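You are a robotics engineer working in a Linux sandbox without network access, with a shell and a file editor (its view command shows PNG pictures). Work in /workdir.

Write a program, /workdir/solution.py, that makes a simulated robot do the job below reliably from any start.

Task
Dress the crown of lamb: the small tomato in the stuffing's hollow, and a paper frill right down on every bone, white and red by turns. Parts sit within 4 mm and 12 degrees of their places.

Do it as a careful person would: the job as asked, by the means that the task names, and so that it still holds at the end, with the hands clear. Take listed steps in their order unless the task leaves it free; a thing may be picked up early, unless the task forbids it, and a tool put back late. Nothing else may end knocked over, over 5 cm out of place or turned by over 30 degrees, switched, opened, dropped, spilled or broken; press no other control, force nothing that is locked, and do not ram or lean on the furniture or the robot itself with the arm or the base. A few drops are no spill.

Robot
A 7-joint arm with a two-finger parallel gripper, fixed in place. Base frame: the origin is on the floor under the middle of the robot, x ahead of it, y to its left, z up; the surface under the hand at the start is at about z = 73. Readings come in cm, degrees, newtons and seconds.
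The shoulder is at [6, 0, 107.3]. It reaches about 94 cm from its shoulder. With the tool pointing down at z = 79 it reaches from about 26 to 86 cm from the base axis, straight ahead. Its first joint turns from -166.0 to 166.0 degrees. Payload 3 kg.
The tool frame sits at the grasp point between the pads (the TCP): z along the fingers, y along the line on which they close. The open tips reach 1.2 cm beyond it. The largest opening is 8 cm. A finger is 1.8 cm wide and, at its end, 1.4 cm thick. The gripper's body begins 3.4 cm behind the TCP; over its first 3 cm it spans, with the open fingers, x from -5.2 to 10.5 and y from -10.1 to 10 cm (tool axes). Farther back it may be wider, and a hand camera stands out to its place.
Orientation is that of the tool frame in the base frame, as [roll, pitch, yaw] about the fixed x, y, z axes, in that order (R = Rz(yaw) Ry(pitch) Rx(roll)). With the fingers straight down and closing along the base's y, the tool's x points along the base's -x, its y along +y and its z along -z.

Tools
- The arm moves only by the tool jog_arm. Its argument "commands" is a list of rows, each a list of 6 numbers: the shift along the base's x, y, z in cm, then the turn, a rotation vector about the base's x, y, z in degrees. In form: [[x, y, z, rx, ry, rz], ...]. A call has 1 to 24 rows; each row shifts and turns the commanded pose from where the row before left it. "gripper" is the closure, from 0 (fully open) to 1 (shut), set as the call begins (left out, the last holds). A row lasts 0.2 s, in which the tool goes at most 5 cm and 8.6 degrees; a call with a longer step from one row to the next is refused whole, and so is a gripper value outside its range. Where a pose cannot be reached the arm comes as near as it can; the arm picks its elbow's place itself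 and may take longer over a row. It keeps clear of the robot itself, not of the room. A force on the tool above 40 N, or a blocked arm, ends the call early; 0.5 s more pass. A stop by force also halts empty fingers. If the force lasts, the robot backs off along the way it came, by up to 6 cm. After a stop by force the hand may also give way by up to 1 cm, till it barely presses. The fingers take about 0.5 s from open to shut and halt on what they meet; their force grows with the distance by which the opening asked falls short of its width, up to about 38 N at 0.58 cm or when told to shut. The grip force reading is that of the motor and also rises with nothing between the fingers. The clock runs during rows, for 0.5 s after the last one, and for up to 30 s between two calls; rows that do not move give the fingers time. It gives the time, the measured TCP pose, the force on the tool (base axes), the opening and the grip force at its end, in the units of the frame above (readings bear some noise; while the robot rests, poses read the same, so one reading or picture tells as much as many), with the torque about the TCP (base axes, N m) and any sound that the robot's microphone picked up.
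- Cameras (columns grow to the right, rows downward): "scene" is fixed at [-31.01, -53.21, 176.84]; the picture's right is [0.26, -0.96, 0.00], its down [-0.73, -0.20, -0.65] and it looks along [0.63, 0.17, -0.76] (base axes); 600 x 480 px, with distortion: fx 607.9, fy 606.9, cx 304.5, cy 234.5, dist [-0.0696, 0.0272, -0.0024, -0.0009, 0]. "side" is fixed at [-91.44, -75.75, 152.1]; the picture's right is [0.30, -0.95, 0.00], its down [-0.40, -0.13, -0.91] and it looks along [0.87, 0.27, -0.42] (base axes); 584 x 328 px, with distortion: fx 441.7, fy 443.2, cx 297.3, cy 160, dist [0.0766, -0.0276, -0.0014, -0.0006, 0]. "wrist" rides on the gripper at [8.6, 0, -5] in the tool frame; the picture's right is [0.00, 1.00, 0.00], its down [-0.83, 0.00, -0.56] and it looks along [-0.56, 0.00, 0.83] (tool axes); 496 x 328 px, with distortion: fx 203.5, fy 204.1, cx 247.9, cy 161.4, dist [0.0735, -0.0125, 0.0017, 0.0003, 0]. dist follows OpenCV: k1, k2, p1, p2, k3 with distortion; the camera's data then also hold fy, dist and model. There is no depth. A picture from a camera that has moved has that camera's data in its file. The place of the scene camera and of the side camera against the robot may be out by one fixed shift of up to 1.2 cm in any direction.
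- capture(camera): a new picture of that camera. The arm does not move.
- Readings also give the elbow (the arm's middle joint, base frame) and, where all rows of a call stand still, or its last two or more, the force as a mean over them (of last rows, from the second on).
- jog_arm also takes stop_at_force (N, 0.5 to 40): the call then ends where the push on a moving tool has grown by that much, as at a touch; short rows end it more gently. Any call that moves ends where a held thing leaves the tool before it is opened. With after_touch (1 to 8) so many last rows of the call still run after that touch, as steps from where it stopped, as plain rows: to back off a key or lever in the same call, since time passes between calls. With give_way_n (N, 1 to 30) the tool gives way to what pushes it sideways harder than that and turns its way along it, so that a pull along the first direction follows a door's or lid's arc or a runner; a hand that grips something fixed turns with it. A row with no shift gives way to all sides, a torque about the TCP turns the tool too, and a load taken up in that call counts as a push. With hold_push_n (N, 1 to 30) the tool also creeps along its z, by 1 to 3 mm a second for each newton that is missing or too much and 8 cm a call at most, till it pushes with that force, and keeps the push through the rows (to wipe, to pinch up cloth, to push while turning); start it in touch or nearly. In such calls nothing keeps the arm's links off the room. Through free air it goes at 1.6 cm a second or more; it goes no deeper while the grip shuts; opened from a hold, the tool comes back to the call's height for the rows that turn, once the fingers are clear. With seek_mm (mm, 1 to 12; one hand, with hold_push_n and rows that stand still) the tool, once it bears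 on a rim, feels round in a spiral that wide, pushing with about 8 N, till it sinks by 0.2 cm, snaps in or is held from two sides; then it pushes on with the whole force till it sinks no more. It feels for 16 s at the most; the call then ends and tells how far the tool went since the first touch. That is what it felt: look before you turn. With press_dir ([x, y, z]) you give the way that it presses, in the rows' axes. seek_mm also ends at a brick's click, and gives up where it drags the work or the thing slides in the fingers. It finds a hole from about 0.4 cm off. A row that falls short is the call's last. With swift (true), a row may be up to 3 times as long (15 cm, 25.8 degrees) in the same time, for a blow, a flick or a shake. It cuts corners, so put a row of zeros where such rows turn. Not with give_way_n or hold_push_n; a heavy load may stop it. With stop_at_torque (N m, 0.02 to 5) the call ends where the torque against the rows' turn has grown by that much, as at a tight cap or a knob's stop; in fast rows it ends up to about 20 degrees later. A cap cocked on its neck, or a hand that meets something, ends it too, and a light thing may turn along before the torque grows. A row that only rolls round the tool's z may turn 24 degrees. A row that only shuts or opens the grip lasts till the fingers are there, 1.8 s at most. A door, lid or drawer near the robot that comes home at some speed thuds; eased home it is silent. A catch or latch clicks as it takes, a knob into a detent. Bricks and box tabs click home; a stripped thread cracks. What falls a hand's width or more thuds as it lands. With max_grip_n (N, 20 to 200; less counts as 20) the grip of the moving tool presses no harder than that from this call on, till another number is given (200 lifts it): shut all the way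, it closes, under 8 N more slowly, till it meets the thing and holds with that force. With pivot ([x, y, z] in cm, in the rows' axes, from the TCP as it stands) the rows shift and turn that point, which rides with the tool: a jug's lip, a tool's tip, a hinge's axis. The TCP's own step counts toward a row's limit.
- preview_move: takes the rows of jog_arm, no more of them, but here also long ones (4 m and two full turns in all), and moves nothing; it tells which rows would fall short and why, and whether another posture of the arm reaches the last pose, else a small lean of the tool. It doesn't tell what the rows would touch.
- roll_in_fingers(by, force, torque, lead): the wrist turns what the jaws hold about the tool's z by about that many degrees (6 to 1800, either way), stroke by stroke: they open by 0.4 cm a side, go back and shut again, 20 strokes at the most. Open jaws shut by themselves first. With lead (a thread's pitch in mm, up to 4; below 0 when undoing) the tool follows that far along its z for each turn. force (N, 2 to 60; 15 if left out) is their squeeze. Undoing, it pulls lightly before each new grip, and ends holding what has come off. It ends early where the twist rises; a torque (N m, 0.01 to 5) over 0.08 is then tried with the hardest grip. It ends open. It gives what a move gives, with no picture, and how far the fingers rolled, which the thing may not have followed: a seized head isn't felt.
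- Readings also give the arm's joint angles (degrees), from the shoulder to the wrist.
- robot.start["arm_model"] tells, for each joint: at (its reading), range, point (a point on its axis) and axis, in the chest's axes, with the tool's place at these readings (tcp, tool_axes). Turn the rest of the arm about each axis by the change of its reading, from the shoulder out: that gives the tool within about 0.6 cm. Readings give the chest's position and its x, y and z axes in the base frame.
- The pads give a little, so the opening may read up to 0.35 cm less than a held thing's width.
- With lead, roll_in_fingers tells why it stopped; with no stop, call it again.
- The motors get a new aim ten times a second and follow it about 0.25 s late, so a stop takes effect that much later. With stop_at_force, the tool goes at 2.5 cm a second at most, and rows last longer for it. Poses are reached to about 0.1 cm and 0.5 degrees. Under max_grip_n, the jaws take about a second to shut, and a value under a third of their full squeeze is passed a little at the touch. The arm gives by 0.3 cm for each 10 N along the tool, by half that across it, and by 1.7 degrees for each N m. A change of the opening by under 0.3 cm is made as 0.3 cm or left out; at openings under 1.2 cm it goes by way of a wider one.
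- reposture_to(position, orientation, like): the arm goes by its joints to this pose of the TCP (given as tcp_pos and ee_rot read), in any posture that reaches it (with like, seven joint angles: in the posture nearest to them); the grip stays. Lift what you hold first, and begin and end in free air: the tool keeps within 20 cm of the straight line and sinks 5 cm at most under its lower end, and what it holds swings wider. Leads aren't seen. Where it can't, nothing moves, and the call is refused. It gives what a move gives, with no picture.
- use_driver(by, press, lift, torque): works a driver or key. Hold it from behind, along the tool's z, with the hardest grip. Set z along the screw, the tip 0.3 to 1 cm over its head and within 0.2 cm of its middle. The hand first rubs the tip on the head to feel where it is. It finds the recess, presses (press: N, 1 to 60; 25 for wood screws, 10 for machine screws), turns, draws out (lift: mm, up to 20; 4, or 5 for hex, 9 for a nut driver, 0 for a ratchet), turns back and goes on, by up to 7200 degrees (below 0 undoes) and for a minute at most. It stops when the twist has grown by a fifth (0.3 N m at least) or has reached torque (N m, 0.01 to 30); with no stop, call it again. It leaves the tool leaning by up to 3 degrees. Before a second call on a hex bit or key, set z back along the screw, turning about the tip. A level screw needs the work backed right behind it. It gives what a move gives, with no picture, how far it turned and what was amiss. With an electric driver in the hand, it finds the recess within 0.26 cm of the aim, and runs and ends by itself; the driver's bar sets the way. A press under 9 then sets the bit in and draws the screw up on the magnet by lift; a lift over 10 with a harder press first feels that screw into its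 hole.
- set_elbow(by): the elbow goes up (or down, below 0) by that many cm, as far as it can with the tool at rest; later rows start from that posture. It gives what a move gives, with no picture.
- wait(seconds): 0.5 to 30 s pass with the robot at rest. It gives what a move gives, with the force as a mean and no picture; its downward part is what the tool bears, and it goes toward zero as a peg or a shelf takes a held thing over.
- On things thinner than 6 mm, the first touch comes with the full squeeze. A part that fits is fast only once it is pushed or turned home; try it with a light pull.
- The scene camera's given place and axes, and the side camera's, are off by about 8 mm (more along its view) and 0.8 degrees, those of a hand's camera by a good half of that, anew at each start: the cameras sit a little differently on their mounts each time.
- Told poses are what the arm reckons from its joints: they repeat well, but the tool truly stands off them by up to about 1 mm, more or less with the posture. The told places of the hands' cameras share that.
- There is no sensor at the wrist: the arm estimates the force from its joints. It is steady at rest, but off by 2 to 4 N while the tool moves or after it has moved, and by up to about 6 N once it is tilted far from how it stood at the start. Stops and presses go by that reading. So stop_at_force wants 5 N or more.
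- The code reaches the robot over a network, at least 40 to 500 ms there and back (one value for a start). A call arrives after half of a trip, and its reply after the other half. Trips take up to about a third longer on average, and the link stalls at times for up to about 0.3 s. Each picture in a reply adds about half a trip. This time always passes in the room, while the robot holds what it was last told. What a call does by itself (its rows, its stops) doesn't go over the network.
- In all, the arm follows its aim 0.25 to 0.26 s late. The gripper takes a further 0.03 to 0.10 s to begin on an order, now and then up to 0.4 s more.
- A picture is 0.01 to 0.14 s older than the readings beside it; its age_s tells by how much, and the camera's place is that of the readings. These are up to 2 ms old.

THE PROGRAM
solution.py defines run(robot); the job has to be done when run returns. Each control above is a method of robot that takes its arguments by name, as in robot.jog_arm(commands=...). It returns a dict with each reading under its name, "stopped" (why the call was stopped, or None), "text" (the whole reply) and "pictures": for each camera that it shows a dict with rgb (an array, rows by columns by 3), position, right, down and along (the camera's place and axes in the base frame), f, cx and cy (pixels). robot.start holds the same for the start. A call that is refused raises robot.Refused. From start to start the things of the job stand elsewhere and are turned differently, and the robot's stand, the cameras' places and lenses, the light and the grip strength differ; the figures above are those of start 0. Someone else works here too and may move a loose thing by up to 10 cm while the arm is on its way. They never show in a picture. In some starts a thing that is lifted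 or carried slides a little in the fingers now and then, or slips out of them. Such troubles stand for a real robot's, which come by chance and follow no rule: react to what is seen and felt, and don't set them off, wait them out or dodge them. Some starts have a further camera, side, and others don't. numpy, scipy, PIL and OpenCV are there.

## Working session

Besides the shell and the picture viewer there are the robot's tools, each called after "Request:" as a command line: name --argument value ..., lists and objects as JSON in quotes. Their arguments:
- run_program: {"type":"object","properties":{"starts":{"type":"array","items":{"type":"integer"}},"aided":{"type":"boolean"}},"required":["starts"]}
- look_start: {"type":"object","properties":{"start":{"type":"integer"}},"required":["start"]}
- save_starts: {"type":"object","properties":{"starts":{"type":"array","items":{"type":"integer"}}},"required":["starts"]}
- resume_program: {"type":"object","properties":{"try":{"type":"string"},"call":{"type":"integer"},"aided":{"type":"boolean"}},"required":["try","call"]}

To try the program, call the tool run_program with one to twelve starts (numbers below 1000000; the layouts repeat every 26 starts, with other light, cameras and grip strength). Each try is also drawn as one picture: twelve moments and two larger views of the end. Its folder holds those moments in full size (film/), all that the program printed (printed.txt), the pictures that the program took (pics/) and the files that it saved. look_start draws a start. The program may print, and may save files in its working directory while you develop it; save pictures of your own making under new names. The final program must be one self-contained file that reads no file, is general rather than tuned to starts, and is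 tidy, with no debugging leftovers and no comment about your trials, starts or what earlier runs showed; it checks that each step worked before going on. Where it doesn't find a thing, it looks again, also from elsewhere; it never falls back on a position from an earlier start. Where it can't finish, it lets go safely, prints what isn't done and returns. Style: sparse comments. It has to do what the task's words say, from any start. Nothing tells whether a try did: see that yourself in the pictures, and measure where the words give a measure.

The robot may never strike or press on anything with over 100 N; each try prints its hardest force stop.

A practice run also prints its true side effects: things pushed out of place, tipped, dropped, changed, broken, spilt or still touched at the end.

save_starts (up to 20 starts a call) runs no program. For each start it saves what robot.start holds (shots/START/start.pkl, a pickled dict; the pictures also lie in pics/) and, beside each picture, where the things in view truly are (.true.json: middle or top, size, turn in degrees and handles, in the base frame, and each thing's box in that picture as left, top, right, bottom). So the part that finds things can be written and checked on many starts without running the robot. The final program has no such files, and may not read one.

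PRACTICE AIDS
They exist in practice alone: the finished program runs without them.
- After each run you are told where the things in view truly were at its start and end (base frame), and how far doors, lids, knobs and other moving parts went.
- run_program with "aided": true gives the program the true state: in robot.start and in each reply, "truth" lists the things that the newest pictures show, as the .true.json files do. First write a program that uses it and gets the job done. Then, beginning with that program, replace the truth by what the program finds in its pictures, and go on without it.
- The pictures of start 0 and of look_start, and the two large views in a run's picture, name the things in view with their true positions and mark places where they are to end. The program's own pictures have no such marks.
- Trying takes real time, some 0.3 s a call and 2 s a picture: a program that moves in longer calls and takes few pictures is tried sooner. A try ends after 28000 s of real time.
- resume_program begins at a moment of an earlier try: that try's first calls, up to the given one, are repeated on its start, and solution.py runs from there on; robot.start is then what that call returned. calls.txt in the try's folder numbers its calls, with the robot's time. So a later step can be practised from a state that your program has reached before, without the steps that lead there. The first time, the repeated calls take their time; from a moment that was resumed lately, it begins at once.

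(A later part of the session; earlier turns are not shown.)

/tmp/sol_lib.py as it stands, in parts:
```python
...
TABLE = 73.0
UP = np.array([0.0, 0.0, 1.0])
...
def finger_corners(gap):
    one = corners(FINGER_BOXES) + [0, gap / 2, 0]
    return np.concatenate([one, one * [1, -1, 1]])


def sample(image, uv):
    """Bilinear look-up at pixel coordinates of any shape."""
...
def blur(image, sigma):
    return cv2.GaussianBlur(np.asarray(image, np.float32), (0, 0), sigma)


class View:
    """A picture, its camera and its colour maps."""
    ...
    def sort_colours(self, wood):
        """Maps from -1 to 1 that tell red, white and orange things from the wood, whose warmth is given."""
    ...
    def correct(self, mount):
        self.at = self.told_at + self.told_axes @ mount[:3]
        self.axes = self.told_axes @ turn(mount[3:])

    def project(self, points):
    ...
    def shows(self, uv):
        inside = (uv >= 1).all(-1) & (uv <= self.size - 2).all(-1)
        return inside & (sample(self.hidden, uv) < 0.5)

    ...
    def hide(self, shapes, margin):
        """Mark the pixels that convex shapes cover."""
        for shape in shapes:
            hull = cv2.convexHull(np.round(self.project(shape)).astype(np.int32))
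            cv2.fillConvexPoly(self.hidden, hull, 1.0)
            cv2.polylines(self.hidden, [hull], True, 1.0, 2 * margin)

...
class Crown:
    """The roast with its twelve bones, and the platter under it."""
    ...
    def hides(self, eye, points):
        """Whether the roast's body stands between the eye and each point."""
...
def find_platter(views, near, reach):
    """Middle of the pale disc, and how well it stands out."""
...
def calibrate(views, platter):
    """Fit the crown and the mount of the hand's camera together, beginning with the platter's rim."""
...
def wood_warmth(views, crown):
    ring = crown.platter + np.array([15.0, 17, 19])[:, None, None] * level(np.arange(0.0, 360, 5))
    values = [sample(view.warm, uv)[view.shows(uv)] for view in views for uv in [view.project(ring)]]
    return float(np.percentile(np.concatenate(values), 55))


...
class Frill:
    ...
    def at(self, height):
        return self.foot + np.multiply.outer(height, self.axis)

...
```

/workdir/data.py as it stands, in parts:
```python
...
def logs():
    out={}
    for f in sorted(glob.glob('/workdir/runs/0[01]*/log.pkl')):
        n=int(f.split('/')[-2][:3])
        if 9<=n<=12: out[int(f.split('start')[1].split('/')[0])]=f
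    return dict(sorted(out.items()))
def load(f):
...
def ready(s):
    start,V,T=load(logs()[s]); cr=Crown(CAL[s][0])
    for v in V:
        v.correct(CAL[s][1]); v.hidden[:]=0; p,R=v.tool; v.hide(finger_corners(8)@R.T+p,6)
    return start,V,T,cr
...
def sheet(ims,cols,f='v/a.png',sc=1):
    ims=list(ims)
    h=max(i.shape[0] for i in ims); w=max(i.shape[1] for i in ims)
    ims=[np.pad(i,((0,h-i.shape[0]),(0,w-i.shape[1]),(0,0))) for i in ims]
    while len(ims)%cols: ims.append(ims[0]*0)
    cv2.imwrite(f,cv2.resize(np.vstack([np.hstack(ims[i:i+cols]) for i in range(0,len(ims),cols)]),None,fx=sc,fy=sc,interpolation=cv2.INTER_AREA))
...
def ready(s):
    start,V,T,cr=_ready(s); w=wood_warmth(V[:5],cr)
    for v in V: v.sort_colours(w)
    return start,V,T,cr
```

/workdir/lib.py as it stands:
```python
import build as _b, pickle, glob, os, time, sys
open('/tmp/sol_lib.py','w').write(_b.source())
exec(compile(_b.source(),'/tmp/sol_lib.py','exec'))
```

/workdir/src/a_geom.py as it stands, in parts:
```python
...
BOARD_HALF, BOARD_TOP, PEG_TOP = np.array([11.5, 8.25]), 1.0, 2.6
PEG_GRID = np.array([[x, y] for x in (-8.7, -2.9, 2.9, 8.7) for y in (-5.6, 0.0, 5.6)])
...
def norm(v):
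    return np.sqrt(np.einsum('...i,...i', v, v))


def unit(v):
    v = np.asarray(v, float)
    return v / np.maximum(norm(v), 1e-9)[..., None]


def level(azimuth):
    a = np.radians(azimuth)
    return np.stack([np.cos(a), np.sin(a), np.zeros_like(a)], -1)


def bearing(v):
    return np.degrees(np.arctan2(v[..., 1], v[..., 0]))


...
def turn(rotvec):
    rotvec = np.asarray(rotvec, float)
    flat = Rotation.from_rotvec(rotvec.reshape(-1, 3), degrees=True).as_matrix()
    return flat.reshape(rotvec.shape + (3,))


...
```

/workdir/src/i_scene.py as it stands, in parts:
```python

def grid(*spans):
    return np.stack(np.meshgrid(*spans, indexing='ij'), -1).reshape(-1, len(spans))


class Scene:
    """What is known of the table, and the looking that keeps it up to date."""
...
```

View /workdir/v/a.png

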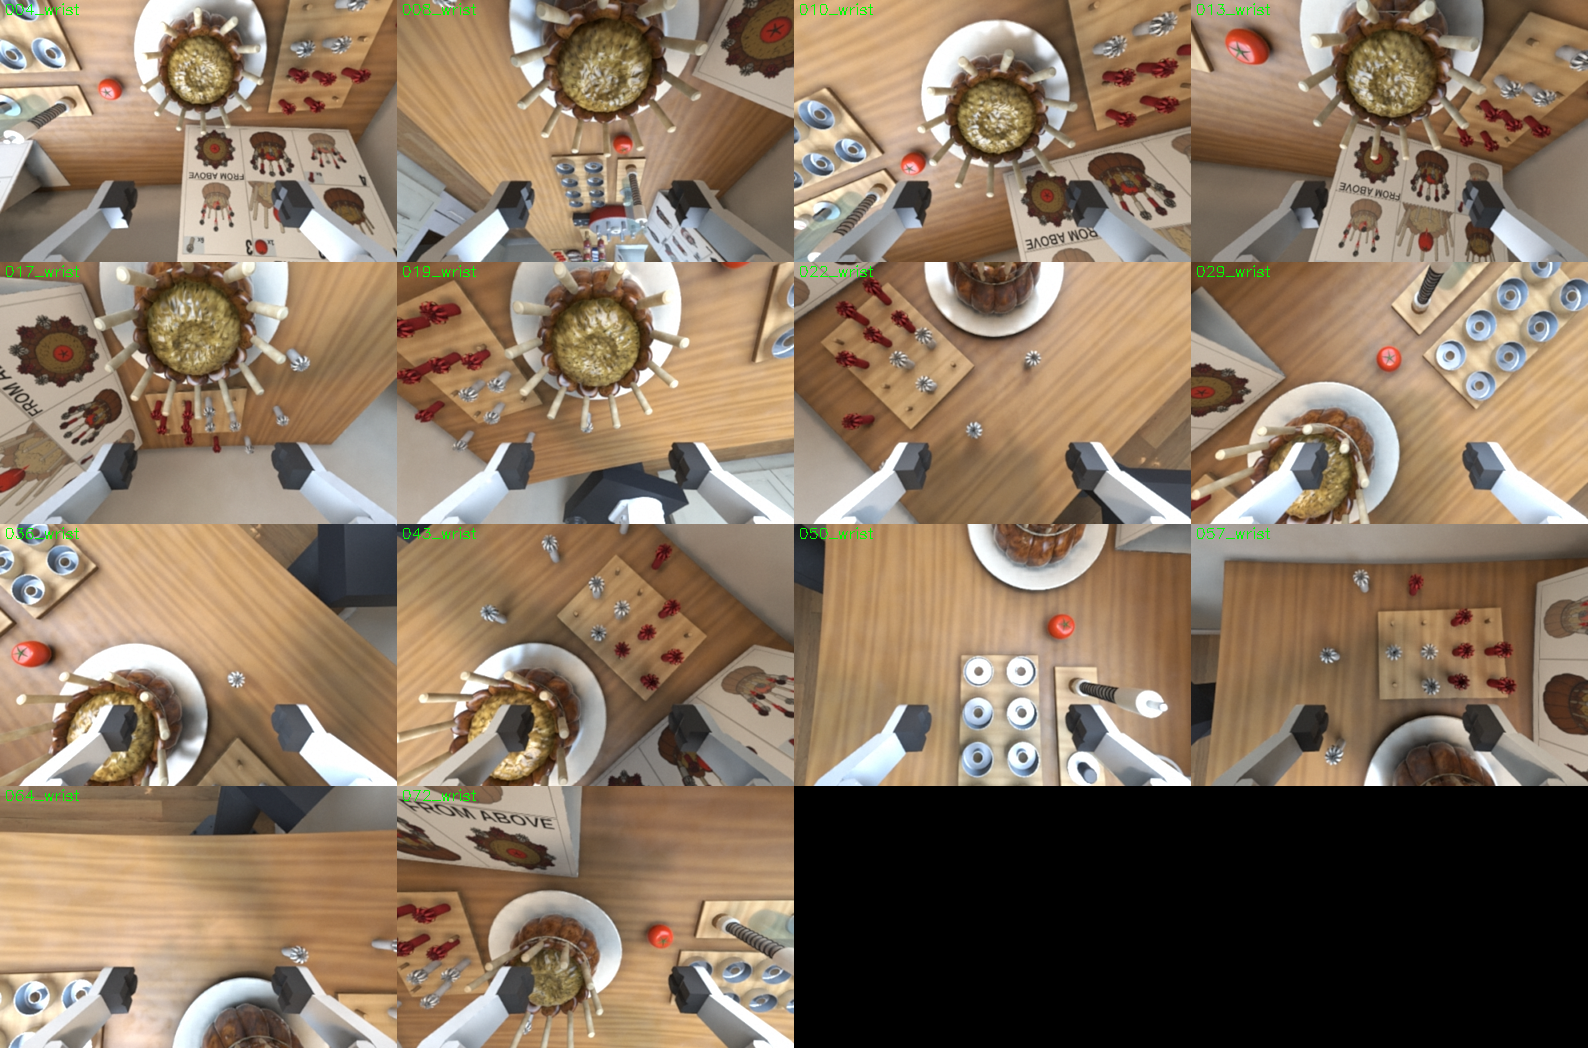

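```bash
cd /workdir && cat >> data.py <<'E'

def survey(f):
    start,log=pickle.load(open(f,'rb')); V=[]; T={}
    for name,cam,r,last in log:
        for t in r.get('truth',[]): T[(t['name'],tuple(t['centre']))]=t
        if cam!='wrist': continue
        v=View(r['pictures'][cam]); R=Rotation.from_euler('xyz',last['ee_rot'],degrees=True).as_matrix(); v.tool=(np.array(last['tcp_pos']),R); v.gap=last['finger_gap']; V.append(v)
    for t in start.get('truth',[]): T[(t['name'],tuple(t['centre']))]=t
    cf=f[:-4]+'.cal'
    if not os.path.exists(cf):
        for v in V[:6]: v.hide(finger_corners(8)@v.tool[1].T+v.tool[0],7)
        spot,_=find_platter(V[:6],V[1].tool[0]*[1,1,0]+TABLE*UP,3); cr,m,sh=calibrate(V[:6],spot); pickle.dump((cr.values,m,sh),open(cf,'wb'))
    cv,m,sh=pickle.load(open(cf,'rb')); cr=Crown(cv)
    for v in V:
        v.correct(m); v.hidden[:]=0; v.hide(finger_corners(v.gap)@v.tool[1].T+v.tool[0],7)
    w=wood_warmth(V[:6],cr)
    for v in V: v.sort_colours(w)
    return start,V,list(T.values()),cr
E
cat > t_stereo.py <<'E'
from data import *
def raised(view, others):
    uv=np.stack(np.meshgrid(np.arange(view.size[0]),np.arange(view.size[1])),-1).astype(float)[::2,::2]
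    rays=view.rays(uv); drop=view.at[2]-TABLE
    inv=np.linspace(1/(drop+1.5),1/(drop-21),56); H=drop-1/inv
    def detail(v): return v.light-blur(v.light,3)
    box=lambda a: blur(a,1.6)
    a=sample(detail(view),uv); ds=[detail(o) for o in others]
    S=[]
    for h in H:
        P=view.at+rays*((TABLE+h-view.at[2])/np.minimum(rays[...,2],-.05))[...,None]; sc=[]
        for o,d in zip(others,ds):
            q=o.project(P); b=sample(d,q); ok=o.shows(q)
            sc.append(ok*box(a*b)/(0.5*box(a*a+b*b)+2e-4))
        S.append(np.mean(sc,0))
    S=np.array(S); k=S.argmax(0); best=S.max(0)
    far=abs(np.arange(len(H))[:,None,None]-k)>5
    second=np.where(far,S,-1).max(0); ground=S[H<0.6].max(0)
    h=H[k]; P=view.at+rays*((TABLE+h-view.at[2])/np.minimum(rays[...,2],-.05))[...,None]
    good=(best>.75)&(best-second>.12)&(best-ground>.15)&view.shows(uv)&(k<len(H)-1)&(rays[...,2]<-.4)
    return P,good,h
if __name__=='__main__':
  ims=[]
  for s in (20,18,23):
    start,V,T,cr=survey(f'runs/015_start{s}/log.pkl')
    for mode in ((1,2),(1,),):
      t=time.time(); top=np.zeros((120,120,8)); 
      for i in range(8):
        P,g,h=raised(V[6+3*i],[V[6+3*i+m] for m in mode]); p=P[g]; ij=np.round(p[:,:2]-cr.middle[:2]+60).astype(int); ok=(ij>=0).all(1)&(ij<120).all(1)
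        np.maximum.at(top[...,i],tuple(ij[ok].T),p[ok,2]-TABLE)
      print(time.time()-t)
      d=ndi.maximum_filter(top,(3,3,1)); two=np.minimum(np.sort(d,-1)[...,-2],top.max(-1))
      for a in (top.max(-1),two): ims.append(cv2.resize(cv2.applyColorMap(np.clip(a/20*255,0,255).astype('u1'),cv2.COLORMAP_TURBO),None,fx=3.3,fy=3.3,interpolation=0))
  sheet(ims,4)
E
python3 t_stereo.py
```

```text
3.022413730621338
1.6565146446228027
3.1387064456939697
1.556610107421875
4.02703595161438
2.3908045291900635
```

View /workdir/v/a.png

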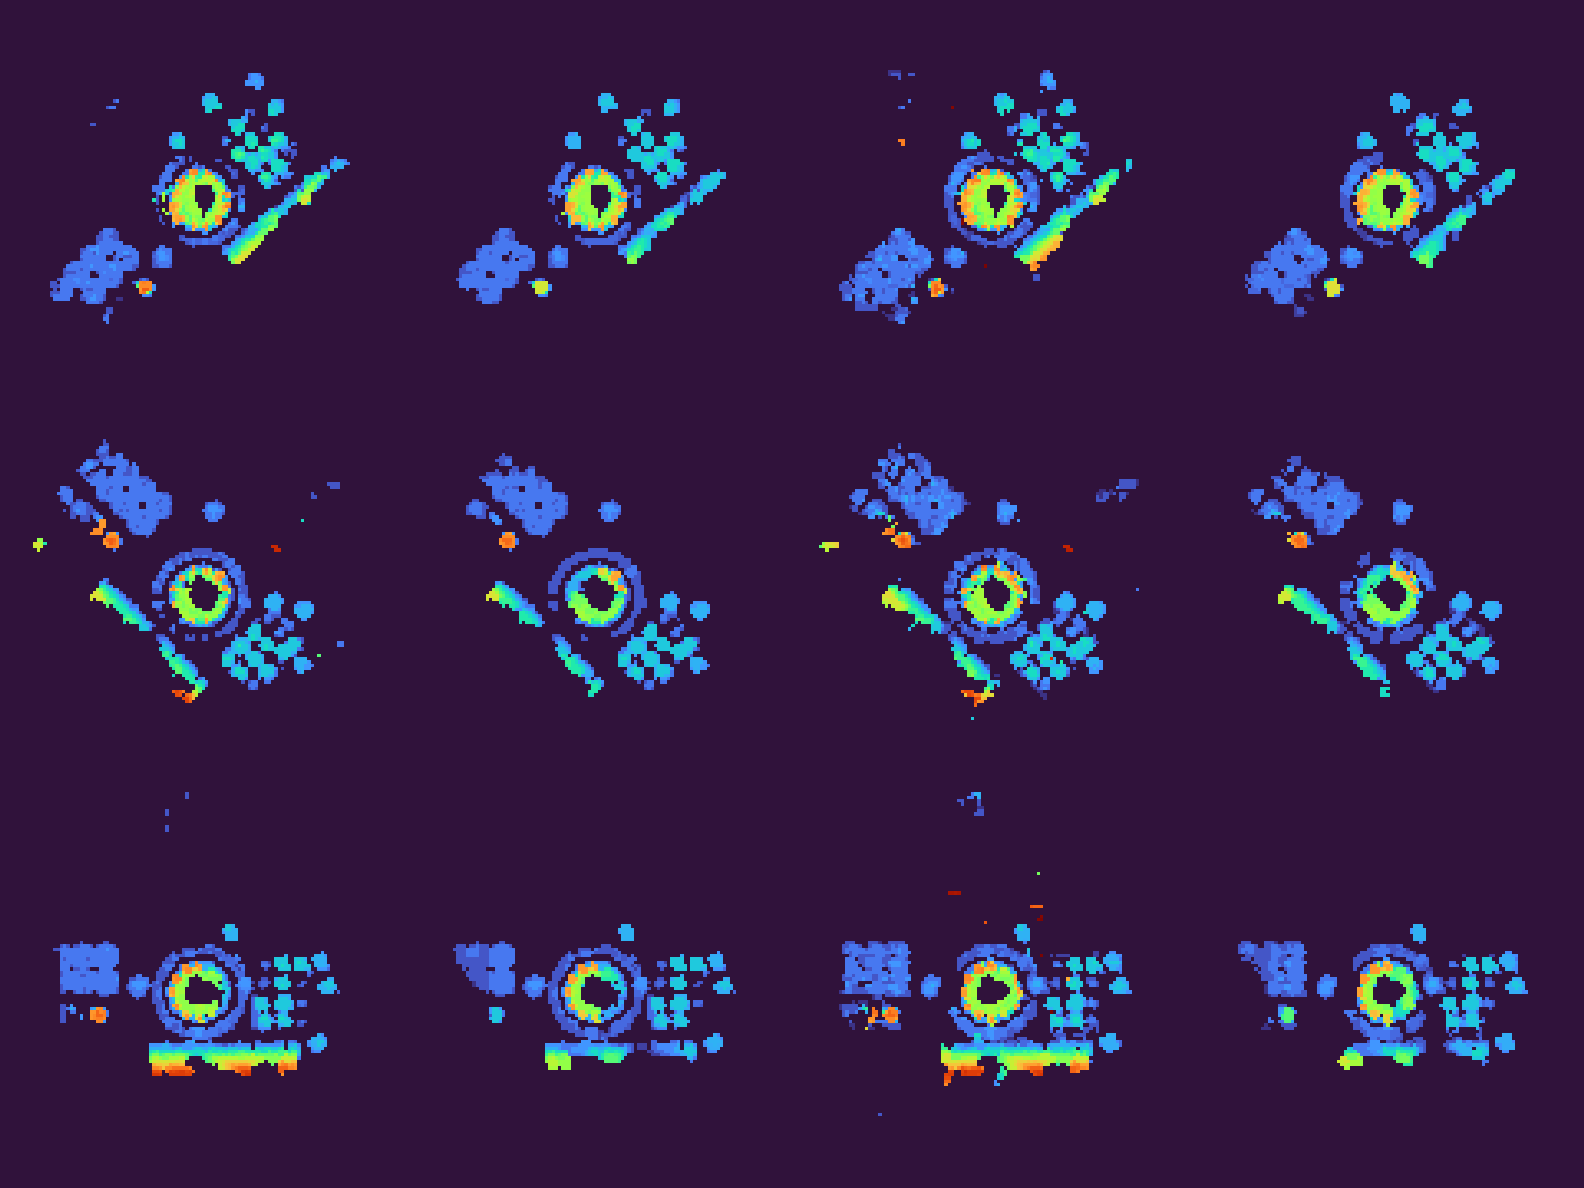

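```bash
cd /workdir && cat >> src/b_view.py <<'E'


def raised_points(view, others):
    """Points of whatever stands over the table, from a view and others taken just beside it."""
    uv = np.stack(np.meshgrid(*(np.arange(0.0, size, 2) for size in view.size)), -1)
    rays, drop = view.rays(uv), view.at[2] - TABLE
    steps = rays / np.maximum(-rays[..., 2:], 0.05)
    falls = 1 / np.linspace(1 / (drop + 1.5), 1 / max(drop - 21, 9), 56)
    details = [other.light - blur(other.light, 3) for other in others]
    own = sample(view.light - blur(view.light, 3), uv)
    match = np.zeros((len(falls),) + own.shape, np.float32)
    for layer, fall in zip(match, falls):
        for other, detail in zip(others, details):
            there = other.project(view.at + fall * steps)
            theirs = sample(detail, there)
            layer += other.shows(there) * blur(own * theirs, 1.6) / (blur(own ** 2 + theirs ** 2, 1.6) / 2 + 2e-4)
    match /= len(others)
    index, best = match.argmax(0), match.max(0)
    rival = np.where(abs(np.arange(len(falls))[:, None, None] - index) > 5, match, -1).max(0)
    good = (best > 0.75) & (best > rival + 0.12) & (best > match[falls > drop - 0.6].max(0) + 0.15)
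    good &= view.shows(uv) & (index < len(falls) - 1) & (rays[..., 2] < -0.4)
    patches, _ = ndi.label(good)
    good &= np.bincount(patches.ravel())[patches] > 14
    return view.at + falls[index[good], None] * steps[good]
E
cat >> src/e_room.py <<'E'


class Board:
    """The board with pegs on which the frills are kept."""

    def __init__(self, values):
        self.middle, self.axes = np.append(values[:2], TABLE), turn(values[2] * UP)

    def outline(self):
        normals = np.repeat(level(np.arange(0.0, 360, 90)), 12, 0)
        square = normals + np.tile(np.linspace(-0.9, 0.9, 12), 4)[:, None] * np.cross(UP, normals)
        return self.middle + (square + UP) * [*BOARD_HALF, BOARD_TOP] @ self.axes.T, normals @ self.axes.T

    def balls(self):
        pegs = np.array([[x, y, z] for x, y in PEG_GRID for z in (PEG_TOP - 1, PEG_TOP - 0.3)])
        return self.middle + pegs @ self.axes.T, np.full(len(pegs), 0.4)

    def distance(self, points):
        beyond = abs((points - self.middle) @ self.axes) - [*BOARD_HALF, BOARD_TOP]
        return norm(np.maximum(beyond, 0)) + np.minimum(beyond.max(-1), 0)


def find_board(views, crown, near):
    """The board as a rectangle that is lighter than what lies round it; None if none stands out."""
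    span = np.arange(-28, 28.1, 0.5)
    cells = np.append(near[:2], TABLE + BOARD_TOP) + grid(span, span, [0.0]).reshape(len(span), len(span), 3)
    slope = weights = 0
    for view in views:
        uv = view.project(cells)
        wooden = view.shows(uv) & (sample(view.wood, uv) > 0.5) & ~crown.hides(view.at, cells)
        weight = ndi.binary_erosion(wooden) * unit(view.at - cells)[..., 2] ** 3
        rise = np.stack(np.gradient(blur(sample(view.light, uv), 0.7)), -1) / 0.06
        slope, weights = slope + (weight / np.maximum(norm(rise), 1))[..., None] * rise, weights + weight
    slope = slope / (weights[..., None] + 0.1)
    best, values = 0.3, None
    shifts = grid(np.arange(-26, 27), np.arange(-26, 27))
    for angle in np.arange(0.0, 180, 2):
        points, normals = Board([0, 0, angle]).outline()
        index = np.round(2 * points[:, :2]).astype(int) + shifts[:, None] + len(span) // 2
        sides = -(slope[index[..., 0], index[..., 1]] * normals[:, :2]).sum(-1).reshape(len(shifts), 4, -1).mean(-1)
        score = np.sort(sides, 1) @ [0.3, 0.3, 0.2, 0.2]
        if score.max() > best:
            best, values = score.max(), np.append(near[:2] + shifts[np.argmax(score)] / 2, angle)
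    find_board.best = best
    return None if values is None else Board(values)
E
python3 - <<'E'
s=open('/workdir/src/i_scene.py').read()
g='''

def grid(*spans):
    return np.stack(np.meshgrid(*spans, indexing='ij'), -1).reshape(-1, len(spans))
'''
s=s.replace(g,'')
open('/workdir/src/i_scene.py','w').write(s)
open('/workdir/src/a_geom.py','a').write(g)
E
cat > t_board.py <<'E'
from data import *
def one(s,V,T,cr):
    F=np.array([t['centre'] for t in T if t['name']=='paper frill']); b=[t for t in T if t['name']=='frill board']
    c=[t for t in T if 'lamb' in t['name']][0]; off=cr.middle[:2]-c['centre'][:2]
    t0=time.time(); B=find_board(V,cr,np.median(F,0))
    print(s,'%.2f %.1fs'%(find_board.best,time.time()-t0), None if B is None or not b else ((B.middle[:2]-b[0]['centre'][:2]-off).round(2), round((bearing(B.axes[:,0])-b[0]['yaw'])%180-90,1)))
for s in (20,18,23):
    start,V,T,cr=survey(f'runs/015_start{s}/log.pkl'); one(s,V[:6]+V[6::3],T,cr)
for s in logs():
    start,V,T,cr=ready(s); one(s,V,T,cr)
E
python3 t_board.py
```

```text
20 0.93 0.9s (array([-0.15,  0.05]), np.float64(0.0))
18 0.92 0.6s (array([0.06, 0.07]), np.float64(1.0))
23 0.86 1.0s (array([ 0.39, -0.08]), np.float64(-2.0))
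0 0.90 0.6s (array([-0.01, -0.3 ]), np.float64(1.0))
1 0.89 0.6s (array([-0.  , -0.13]), np.float64(1.0))
2 0.86 0.6s (array([ 0.25, -0.13]), np.float64(1.0))
3 0.82 0.6s (array([ 0.12, -0.14]), np.float64(1.0))
4 0.84 0.7s (array([-0.04, -0.12]), np.float64(-1.0))
5 0.85 1.2s (array([-0.01, -0.17]), np.float64(1.0))
6 0.84 1.1s (array([-0.04, -0.08]), np.float64(0.0))
7 0.86 0.6s (array([ 0.08, -0.01]), np.float64(0.0))
8 0.79 0.6s (array([ 0.11, -0.03]), np.float64(-2.0))
9 0.88 0.6s (array([ 0.17, -0.14]), np.float64(2.0))
10 0.73 0.6s (array([0.17, 0.23]), np.float64(0.0))
11 0.92 0.6s (array([0.02, 0.1 ]), np.float64(0.0))
12 0.84 0.6s (array([0.35, 0.01]), np.float64(1.0))
13 0.75 0.9s (array([-0.1 , -0.02]), np.float64(0.0))
14 0.83 0.6s (array([-0.21, -0.17]), np.float64(0.0))
15 0.90 0.7s (array([ 0.12, -0.13]), np.float64(0.0))
16 0.87 0.6s (array([-0.09, -0.05]), np.float64(0.0))
17 0.93 0.8s (array([0.05, 0.17]), np.float64(-1.0))
18 0.90 0.7s (array([0.05, 0.08]), np.float64(1.0))
19 0.86 0.6s (array([-0.13,  0.09]), np.float64(0.0))
20 0.93 0.7s (array([-0.13,  0.04]), np.float64(0.0))
21 0.82 0.8s (array([-0.26, -0.1 ]), np.float64(0.0))
22 0.91 0.7s (array([0.08, 0.05]), np.float64(1.0))
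23 0.90 0.7s (array([-0.12, -0.06]), np.float64(0.0))
24 0.89 0.7s (array([0.01, 0.11]), np.float64(1.0))
25 0.83 1.2s (array([ 0.31, -0.21]), np.float64(0.0))
38 0.83 1.5s (array([ 0.36, -0.04]), np.float64(1.0))
```

```bash
cd /workdir && ls runs; for r in runs/00[3-8]*; do echo == $r; head -c 1500 $r/printed.txt; [ -f $r/notes.txt ] && head -c 1200 $r/notes.txt; done 2>/dev/null | cut -c1-220 | head -120
```

```text
003_start23
004_start9
005_start9
006_start9
007_start23
009_start12
009_start7
010_start0
010_start1
010_start10
010_start11
010_start13
010_start2
010_start3
010_start4
010_start5
010_start6
010_start8
010_start9
011_start15
011_start22
011_start23
011_start24
011_start25
011_start6
012_start14
012_start16
012_start17
012_start18
012_start19
012_start20
012_start21
012_start38
013_start12
013_start5
014_start18
014_start20
014_start23
015_start18
015_start20
015_start23
== runs/003_start23
== runs/004_start9
[{'name': 'paper frill', 'centre': [56.3, 26.0, 76.4], 'size': [2.6, 2.6, 4.8], 'yaw': 90.0, 'tilt': 0, 'foot_top_z': [74.0, 78.8]}, {'name': 'paper frill', 'centre': [66.6, 26.9, 76.4], 'size': [2.6, 2.6, 4.8], 'yaw': 2
go [45.5  5.5 88. ] err [ 0.03  0.01 -0.06] [-0.  -0.   0.1] None q [13.1, -3.2, -5.3, 156.6, -0.7, 26.6, 8.3] F [-1.5, 0.7, 0.5] gap 4.0 0.1 t 2.1 []
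go [45.6  5.6 77. ] err [-0.03 -0.01 -0.03] [-0.  -0.   0.1] None q [11.4, 18.6, -2.2, 153.8, 5.2, 7.7, 4.0] F [-0.7, 0.4, 1.1] gap 4.0 0.0 t 3.7 []
  ask 3.2 gap 3.2 f 0.1 None 6.0
  ask 2.9 gap 2.9 f 0.0 None 7.7
  ask 2.6 gap 2.6 f 0.1 None 9.3
  ask 2.3 gap 2.46 f 6.3 None 10.9
go [45.6  5.6 85. ] err [0. 0. 0.] [ 0.  -0.1  0.1] None q [13.9, 2.5, -5.7, 156.4, 0.6, 21.1, 7.5] F [-0.6, 0.1, 1.6] gap 2.46 7.0 t 12.4 []
{'name': 'paper frill', 'centre': [45.5, 5.5, 83.4], 'size': [2.6, 2.6, 4.8], 'yaw': 60.0, 'tilt': 0, 'foot_top_z': [81.0, 85.8]}
go [45.6   5.6  77.05] err [ 0.02 -0.04 -0.04] [-0.  -0.   0.1] None q [11.8, 18.5, -2.5, 153.7, 5.8, 7.8, 3.6] F [-0.2, -0.7, 1.2] gap 2.46 6.5 t 14.3 []
  ask 4 gap 3.96 f 0.0 None 16.1
go [45.6  5.6 85. ] err [-0.02 -0.06  0.  ] [ 0.  -0.1  0.1] None q [14.5, 2.5, -6.4, 156.4, 0.7, 21.0, 7.4] F [-0.6, -0.4, -0.4] gap 3.96 0.0 t 17.5 []
{'name': 'paper frill', 'centre': [45.5, 5.5, 75.4], 'size': [2.6, 2.6, 4.8], 'yaw': 60.0, 'tilt': 0, 'foot_top_z': [73.0, 77.8]}
go [46.1 24.3 85. ] err [-0.07  0.01 -0.01] [-0.1 -0.   0.1] None q [27.7, 10.9, 3.3, 143.6, -1.6, 25.5, 32.3] F [-0.2, -1.9, -0.2] gap 3.96 0.1 t 20.0 []
go [46.1 24.3 75.6] err [-0.04  0.02 -0.01] [-0.  -0.   0.1] None q [28.8, 26.5, 1.8, 140.7, -3.6, 12.8, 33.8] F [-0.1, 0.0, 0.2] gap 3.96 0.2 t 21.6 []
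  ask 3.2 gap 3== runs/006_start9
go [45.57  5.57 95.  ] err [ 0.02 -0.04 -0.03] [-0.  -0.   0.1] None q [12.9, -14.2, -5.2, 154.5, -2.0, 39.7, 9.4] F [-1.0, -0.6, 0.2] gap 4.0 0.1 t 1.9 []
go [45.57  5.57 77.  ] err [0.04 0.   0.02] [-0.  -0.   0.1] None q [11.4, 18.5, -2.2, 153.8, 5.2, 7.8, 4.0] F [-0.8, -1.0, 0.0] gap 4.0 0.0 t 3.9 []
  ask 2.2 gap 2.42 f 11.9 None 5.6
go [45.57  5.57 95.  ] err [-0.01 -0.03  0.06] [ 0.  -0.1  0.1] None q [13.2, -14.3, -5.4, 154.4, -2.1, 39.8, 9.5] F [-0.8, -1.8, -0.5] gap 2.42 11.8 t 7.6 []
go [54.39 -2.9  94.03] err [-0.    0.04  0.07] [ 0.3 -0.1 -0.3] None q [18.3, -3.4, -22.1, 150.2, -0.1, 16.9, -93.4] F [-2.7, -0.2, 0.0] gap 2.42 12.1 t 11.2 []
go [55.08 -2.9  91.63] err [ 0.02 -0.    0.02] [ 0.3 -0.1  0.1] None q [19.2, 1.8, -21.8, 149.2, 7.2, 13.2, -99.3] F [-1.2, 0.3, 1.8] gap 2.42 11.8 t 12.5 []
{'name': 'paper frill', 'centre': [55.5, -3.0, 90.1], 'size': [2.6, 2.6, 4.8], 'yaw': 149.0, 'tilt': 16, 'foot_top_z': [87.3, 92.9]}
go [56.6  -2.9  86.34] err [-0.56  0.03  1.93] [ 0.3 -0.1  0.1] stopped in row 11: the force on the tool changed by as much as was asked; the commanded pose now lies on the row's line, as far along as the tool got q [16.
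t: 15.9
tcp_pos: [56.04, -2.87, 88.27]
ee_rot: [-163.9, 0.3, -89.9]
ft_force: [-2.2, 0.5, 1.2]
ft_torque: [-0.11, 0.18, -0.31]
finger_gap: 2.42
grasp_force: 12.2
joint angles: [16.4, 8.8, -17.0, 147.0, 18.6, 8.9, -108.0]
elbow: [18.79, 1.29, 13== runs/007_start23
[ 28.37 -57.92 136.61] [ 0.3127  0.7441 -0.5904]
[ 44.95217041 -18.46038939 105.73977559] [-0.16971535 -0.40386158 -0.89893967]
go [ 44.95 -18.46 105.74] err [ 0.02 -0.01  0.02] [ 0.07 -0.03  0.09] None q [-17.7, -17.3, 1.7, 140.5, -28.6, 63.1, 21.2] F [0.3, -1.6, -0.7] gap 4.0 0.0 t 1.8 []
go [ 44.95 -18.46 105.74] err [-0.02 -0.05  0.02] [ 0.17  0.12 -0.13] None q [-12.7, -17.2, -3.1, 140.3, -29.8, 63.9, -22.8] F [0.2, -2.3, -0.9] gap 4.0 0.0 t 4.2 []
go [ 44.95 -18.46 105.74] err [-0.   -0.04  0.02] [ 0.17 -0.07  0.19] None q [-7.8, -17.4, -7.7, 140.3, -31.2, 64.3, -66.9] F [0.1, -1.6, -1.1] gap 4.0 0.0 t 6.3 []
go [ 44.95 -18.46 105.74] err [ 0.02 -0.04 -0.02] [-0.02  0.01 -0.11] None q [1.8, -17.8, -16.7, 139.9, -34.0, 65.9, -154.4] F [0.5, -0.9, -0.7] gap 4.0 0.1 t 9.6 []
go [ 44.95 -18.46 105.74] err [ 0.03 -0.04  0.05] [ 0.03 -0.04  0.04] None q [-12.3, -17.3, -3.4, 140.3, -30.1, 63.8, -22.6] F [0.3, -1.2, -0.9] gap 4.0 0.0 t 14.2 []
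go [ 44.95 -18.46 105.74] err [ 0.02 -0.04  0.06] [ 0.07 -0.03 -0.11] None q [-26.9, -17.6, 10.4, 140.7, -25.9, 62.0, 109.1] F [-0.1, -1.5, -1.3] gap 4.0 0.0 t 18.6 []
go [ 44.95 -18.46 105.74] err [-0.   -0.04  0.02] [ 0.26 -0.21  0.04] None q [-21.7, -17.5, 5.3, 140.7, -27.3, 62.3, 65.2] F [-0.2, -1.4, -1.3] gap 4.0 0.1 t 20.7 []
```

```bash
cd /workdir && cat runs/005_start9/printed.txt | grep -v "^\[{" | cut -c1-200 | sed 's/ err .* None q .* F / F /' | head -60; echo; sed 's/ err .* None q .* F / F /' runs/006_start9/printed.txt | grep -E "^(go|  ask|\{)" | cut -c1-170 | tail -32
```

```text
go [45.5  5.5 88. ] F [-1.5, 0.7, 0.5] gap 4.0 0.1 t 2.1 []
go [45.6  5.6 77. ] F [-0.7, 0.4, 1.1] gap 4.0 0.0 t 3.7 []
  ask 3.2 gap 3.2 f 0.1 None 6.0
  ask 2.9 gap 2.9 f 0.0 None 7.7
  ask 2.6 gap 2.6 f 0.1 None 9.3
  ask 2.3 gap 2.46 f 6.3 None 10.9
go [45.6  5.6 85. ] F [-0.6, 0.1, 1.6] gap 2.46 7.0 t 12.4 []
{'name': 'paper frill', 'centre': [45.5, 5.5, 83.4], 'size': [2.6, 2.6, 4.8], 'yaw': 60.0, 'tilt': 0, 'foot_top_z': [81.0, 85.8]}
go [45.6   5.6  77.05] F [-0.2, -0.7, 1.2] gap 2.46 6.5 t 14.3 []
  ask 4 gap 3.96 f 0.0 None 16.1
go [45.6  5.6 85. ] F [-0.6, -0.4, -0.4] gap 3.96 0.0 t 17.5 []
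{'name': 'paper frill', 'centre': [45.5, 5.5, 75.4], 'size': [2.6, 2.6, 4.8], 'yaw': 60.0, 'tilt': 0, 'foot_top_z': [73.0, 77.8]}
go [46.1 24.3 85. ] F [-0.2, -1.9, -0.2] gap 3.96 0.1 t 20.0 []
go [46.1 24.3 75.6] F [-0.1, 0.0, 0.2] gap 3.96 0.2 t 21.6 []
  ask 3.2 gap 3.16 f 0.0 None 23.9
  ask 2.9 gap 2.86 f 0.0 None 25.6
  ask 2.6 gap 2.56 f 0.1 None 27.2
  ask 2.3 gap 2.26 f 0.1 None 28.8
  ask 2.0 gap 1.96 f 0.0 None 30.4
  ask 1.7 gap 1.66 f 0.1 None 32.0
  ask 1.4 gap 1.52 f 8.1 None 33.9
go [46.1 24.3 85. ] F [-1.8, 0.7, 0.1] gap 1.52 8.2 t 35.5 []
{'name': 'paper frill', 'centre': [46.1, 24.2, 85.0], 'size': [2.6, 2.6, 4.8], 'yaw': 112.0, 'tilt': 0, 'foot_top_z': [82.6, 87.4]}
go [46.1  24.3  75.65] F [-2.3, -1.1, 1.2] gap 1.52 8.3 t 37.6 []
  ask 4 gap 4.02 f 0.1 None 39.5
go [46.1 24.3 85. ] F [-1.3, -0.5, 1.5] gap 4.02 0.1 t 41.3 []
{'name': 'paper frill', 'centre': [46.0, 24.1, 75.4], 'size': [2.6, 2.6, 4.8], 'yaw': 113.0, 'tilt': 0, 'foot_top_z': [73.0, 77.8]}
go [ 45.7 -13.5  85. ] F [-0.4, 1.6, 1.2] gap 8.0 0.1 t 44.8 []
go [ 45.7 -13.5  75. ] F [0.4, -0.5, -0.3] gap 8.0 0.0 t 46.4 []
  ask 5.5 gap 5.5 f 0.0 None 48.7
  ask 5.2 gap 5.2 f 0.0 None 50.4
  ask 4.9 gap 4.9 f 0.1 None 52.0
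  ask 4.6 gap 4.6 f 0.0 None 53.6
  ask 4.3 gap 4.37 f 3.6 None 55.2
go [ 45.7 -13.5  95. ] F [-0.3, -0.1, 0.5] gap 4.37 2.8 t 57.2 []
{'name': 'small tomato', 'centre': [45.7, -13.6, 94.8], 'size': [4.6, 4.6, 3.6], 'yaw': 80.0, 'tilt': 0, 'foot_top_z': [93.0, 96.6]}
go [64.6 -2.9 95. ] F [-0.2, -2.3, 1.4] gap 4.37 2.9 t 60.0 []
go [64.6 -2.9 82. ] err [ 0.   -0.02  2.33] [-0.  -0.   0.1] stopped in row 4: the force on the tool changed by as much as was asked; the commanded pose now lies on the row's line, as far along as the
t: 66.0
tcp_pos: [64.6, -2.92, 84.33]
ee_rot: [-180.0, 0.0, -179.9]
ft_force: [-0.5, -0.5, 0.2]
ft_torque: [-0.07, 0.1, 0.13]
finger_gap: 4.37
grasp_force: 2.4
joint angles: [7.1, 26.6, -9.8, 119.3, 7.7, 34.7, -8.2]
elbow: [27.39, 1.21, 131.89]
joints allow a turn about the tool's z of: [160.0, -240.0]
chest position: [-0.0, -0.0, 107.31]
chest axes: [[1.0, 0.0, 0.0], [0.0, 1.0, 0.0], [0.0, 0.0, 1.0]]
stopped in row 4: the force on the tool changed by as much as was asked; the commanded pose now lies on the row's line, as far along as the tool got
{'name': 'small tomato', 'centre': [64.6, -3.0, 84.2], 'size': [4.6, 4.6, 3.6], 'yaw': 80.0, 'tilt': 0, 'foot_top_z': [82.4, 85.9]}
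  ask 5.6 gap 5.57 f 0.0 None 68.1
go [64.6 -2.9 95. ] F [0.9, 0.1, 0.1] gap 5.57 0.1 t 69.7 []

  ask 2.2 gap 2.42 f 11.5 None 67.3
go [56.47 20.47 95.  ] F [-1.3, -0.1, 0.9] gap 2.42 11.5 t 69.3 []
go [69.56  5.69 94.11] F [-1.8, -2.3, 1.6] gap 2.42 11.7 t 71.5 []
go [69.22  5.1  91.71] F [-2.5, -2.8, 1.8] gap 2.42 12.0 t 72.7 []
{'name': 'paper frill', 'centre': [68.9, 4.7, 90.1], 'size': [2.6, 2.6, 4.8], 'yaw': 61.0, 'tilt': 16, 'foot_top_z': [87.5, 92.8]}
go [68.46  3.78 86.42] err [0.67 1.22 4.56] [ 0.04 -0.14  0.4 ] stopped in row 4: the force on the tool changed by as much as was asked; the commanded pose now lies on th
  ask 4 gap 4.02 f 0.1 None 77.0
go [69.56  5.69 94.11] F [-2.3, -1.1, -0.1] gap 4.02 0.1 t 78.2 []
{'name': 'paper frill', 'centre': [68.7, 4.1, 86.7], 'size': [2.6, 2.6, 4.8], 'yaw': 46.0, 'tilt': 16, 'foot_top_z': [84.0, 89.4]}
go [62.27 20.57 95.  ] F [-0.2, -0.6, 1.0] gap 4.02 0.0 t 80.7 []
go [62.27 20.57 78.  ] F [-0.2, -1.3, 1.6] gap 4.02 0.2 t 82.9 []
  ask 2.2 gap 2.42 f 11.9 None 84.5
go [62.27 20.57 95.  ] F [0.6, -2.3, 1.5] gap 2.42 11.8 t 86.5 []
go [ 70.01 -11.57  94.03] F [0.5, -1.9, 2.0] gap 2.42 11.8 t 89.3 []
go [ 69.66 -10.97  91.63] F [0.3, -0.7, 0.5] gap 2.42 12.0 t 90.5 []
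{'name': 'paper frill', 'centre': [69.3, -10.7, 90.1], 'size': [2.6, 2.6, 4.8], 'yaw': 121.0, 'tilt': 16, 'foot_top_z': [87.4, 92.8]}
go [68.91 -9.66 86.34] err [ 0.25 -0.66  2.39] [-0.26 -0.15  0.1 ] stopped in row 10: the force on the tool changed by as much as was asked; the commanded pose now lies o
  ask 4 gap 3.95 f 0.0 None 96.1
go [ 70.01 -11.57  94.03] F [-0.2, 1.2, 1.4] gap 3.95 0.1 t 97.6 []
{'name': 'paper frill', 'centre': [68.8, -10.1, 86.7], 'size': [2.6, 2.6, 4.8], 'yaw': 118.0, 'tilt': 16, 'foot_top_z': [84.0, 89.4]}
go [62.27 14.97 95.  ] F [-2.6, -0.8, 1.2] gap 3.95 0.0 t 100.5 []
go [62.27 14.97 78.  ] err [0.15 0.1  5.73] [ 0.   0.2 -0.1] stopped in row 5: the force on the tool passed its limit at 40 N (the readings are from after the stop); the 
  ask 2.2 gap 2.15 f 0.1 None 103.8
go [62.27 14.97 95.  ] F [-2.0, -2.0, 2.3] gap 2.15 0.2 t 105.5 []
go [74.81 -2.9  94.03] F [-1.2, -1.7, 1.0] gap 2.15 0.1 t 109.0 []
go [74.12 -2.9  91.63] F [-1.6, -2.7, 1.4] gap 2.15 0.0 t 110.3 []
{'name': 'paper frill', 'centre': [68.8, -10.1, 86.7], 'size': [2.6, 2.6, 4.8], 'yaw': 120.0, 'tilt': 16, 'foot_top_z': [84.0, 89.4]}
go [72.6  -2.9  86.34] F [-0.5, -1.8, 1.2] gap 2.15 0.0 t 114.6 []
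  ask 4 gap 3.95 f 0.1 None 116.7
go [74.81 -2.9  94.03] F [0.6, -0.6, 0.9] gap 3.95 0.1 t 118.2 []
{'name': 'paper frill', 'centre': [68.8, -10.1, 86.7], 'size': [2.6, 2.6, 4.8], 'yaw': 120.0, 'tilt': 16, 'foot_top_z': [84.0, 89.4]}
go [60. -3. 98.] F [0.1, -1.4, 1.0] gap 3.95 0.0 t 122.3 []
```

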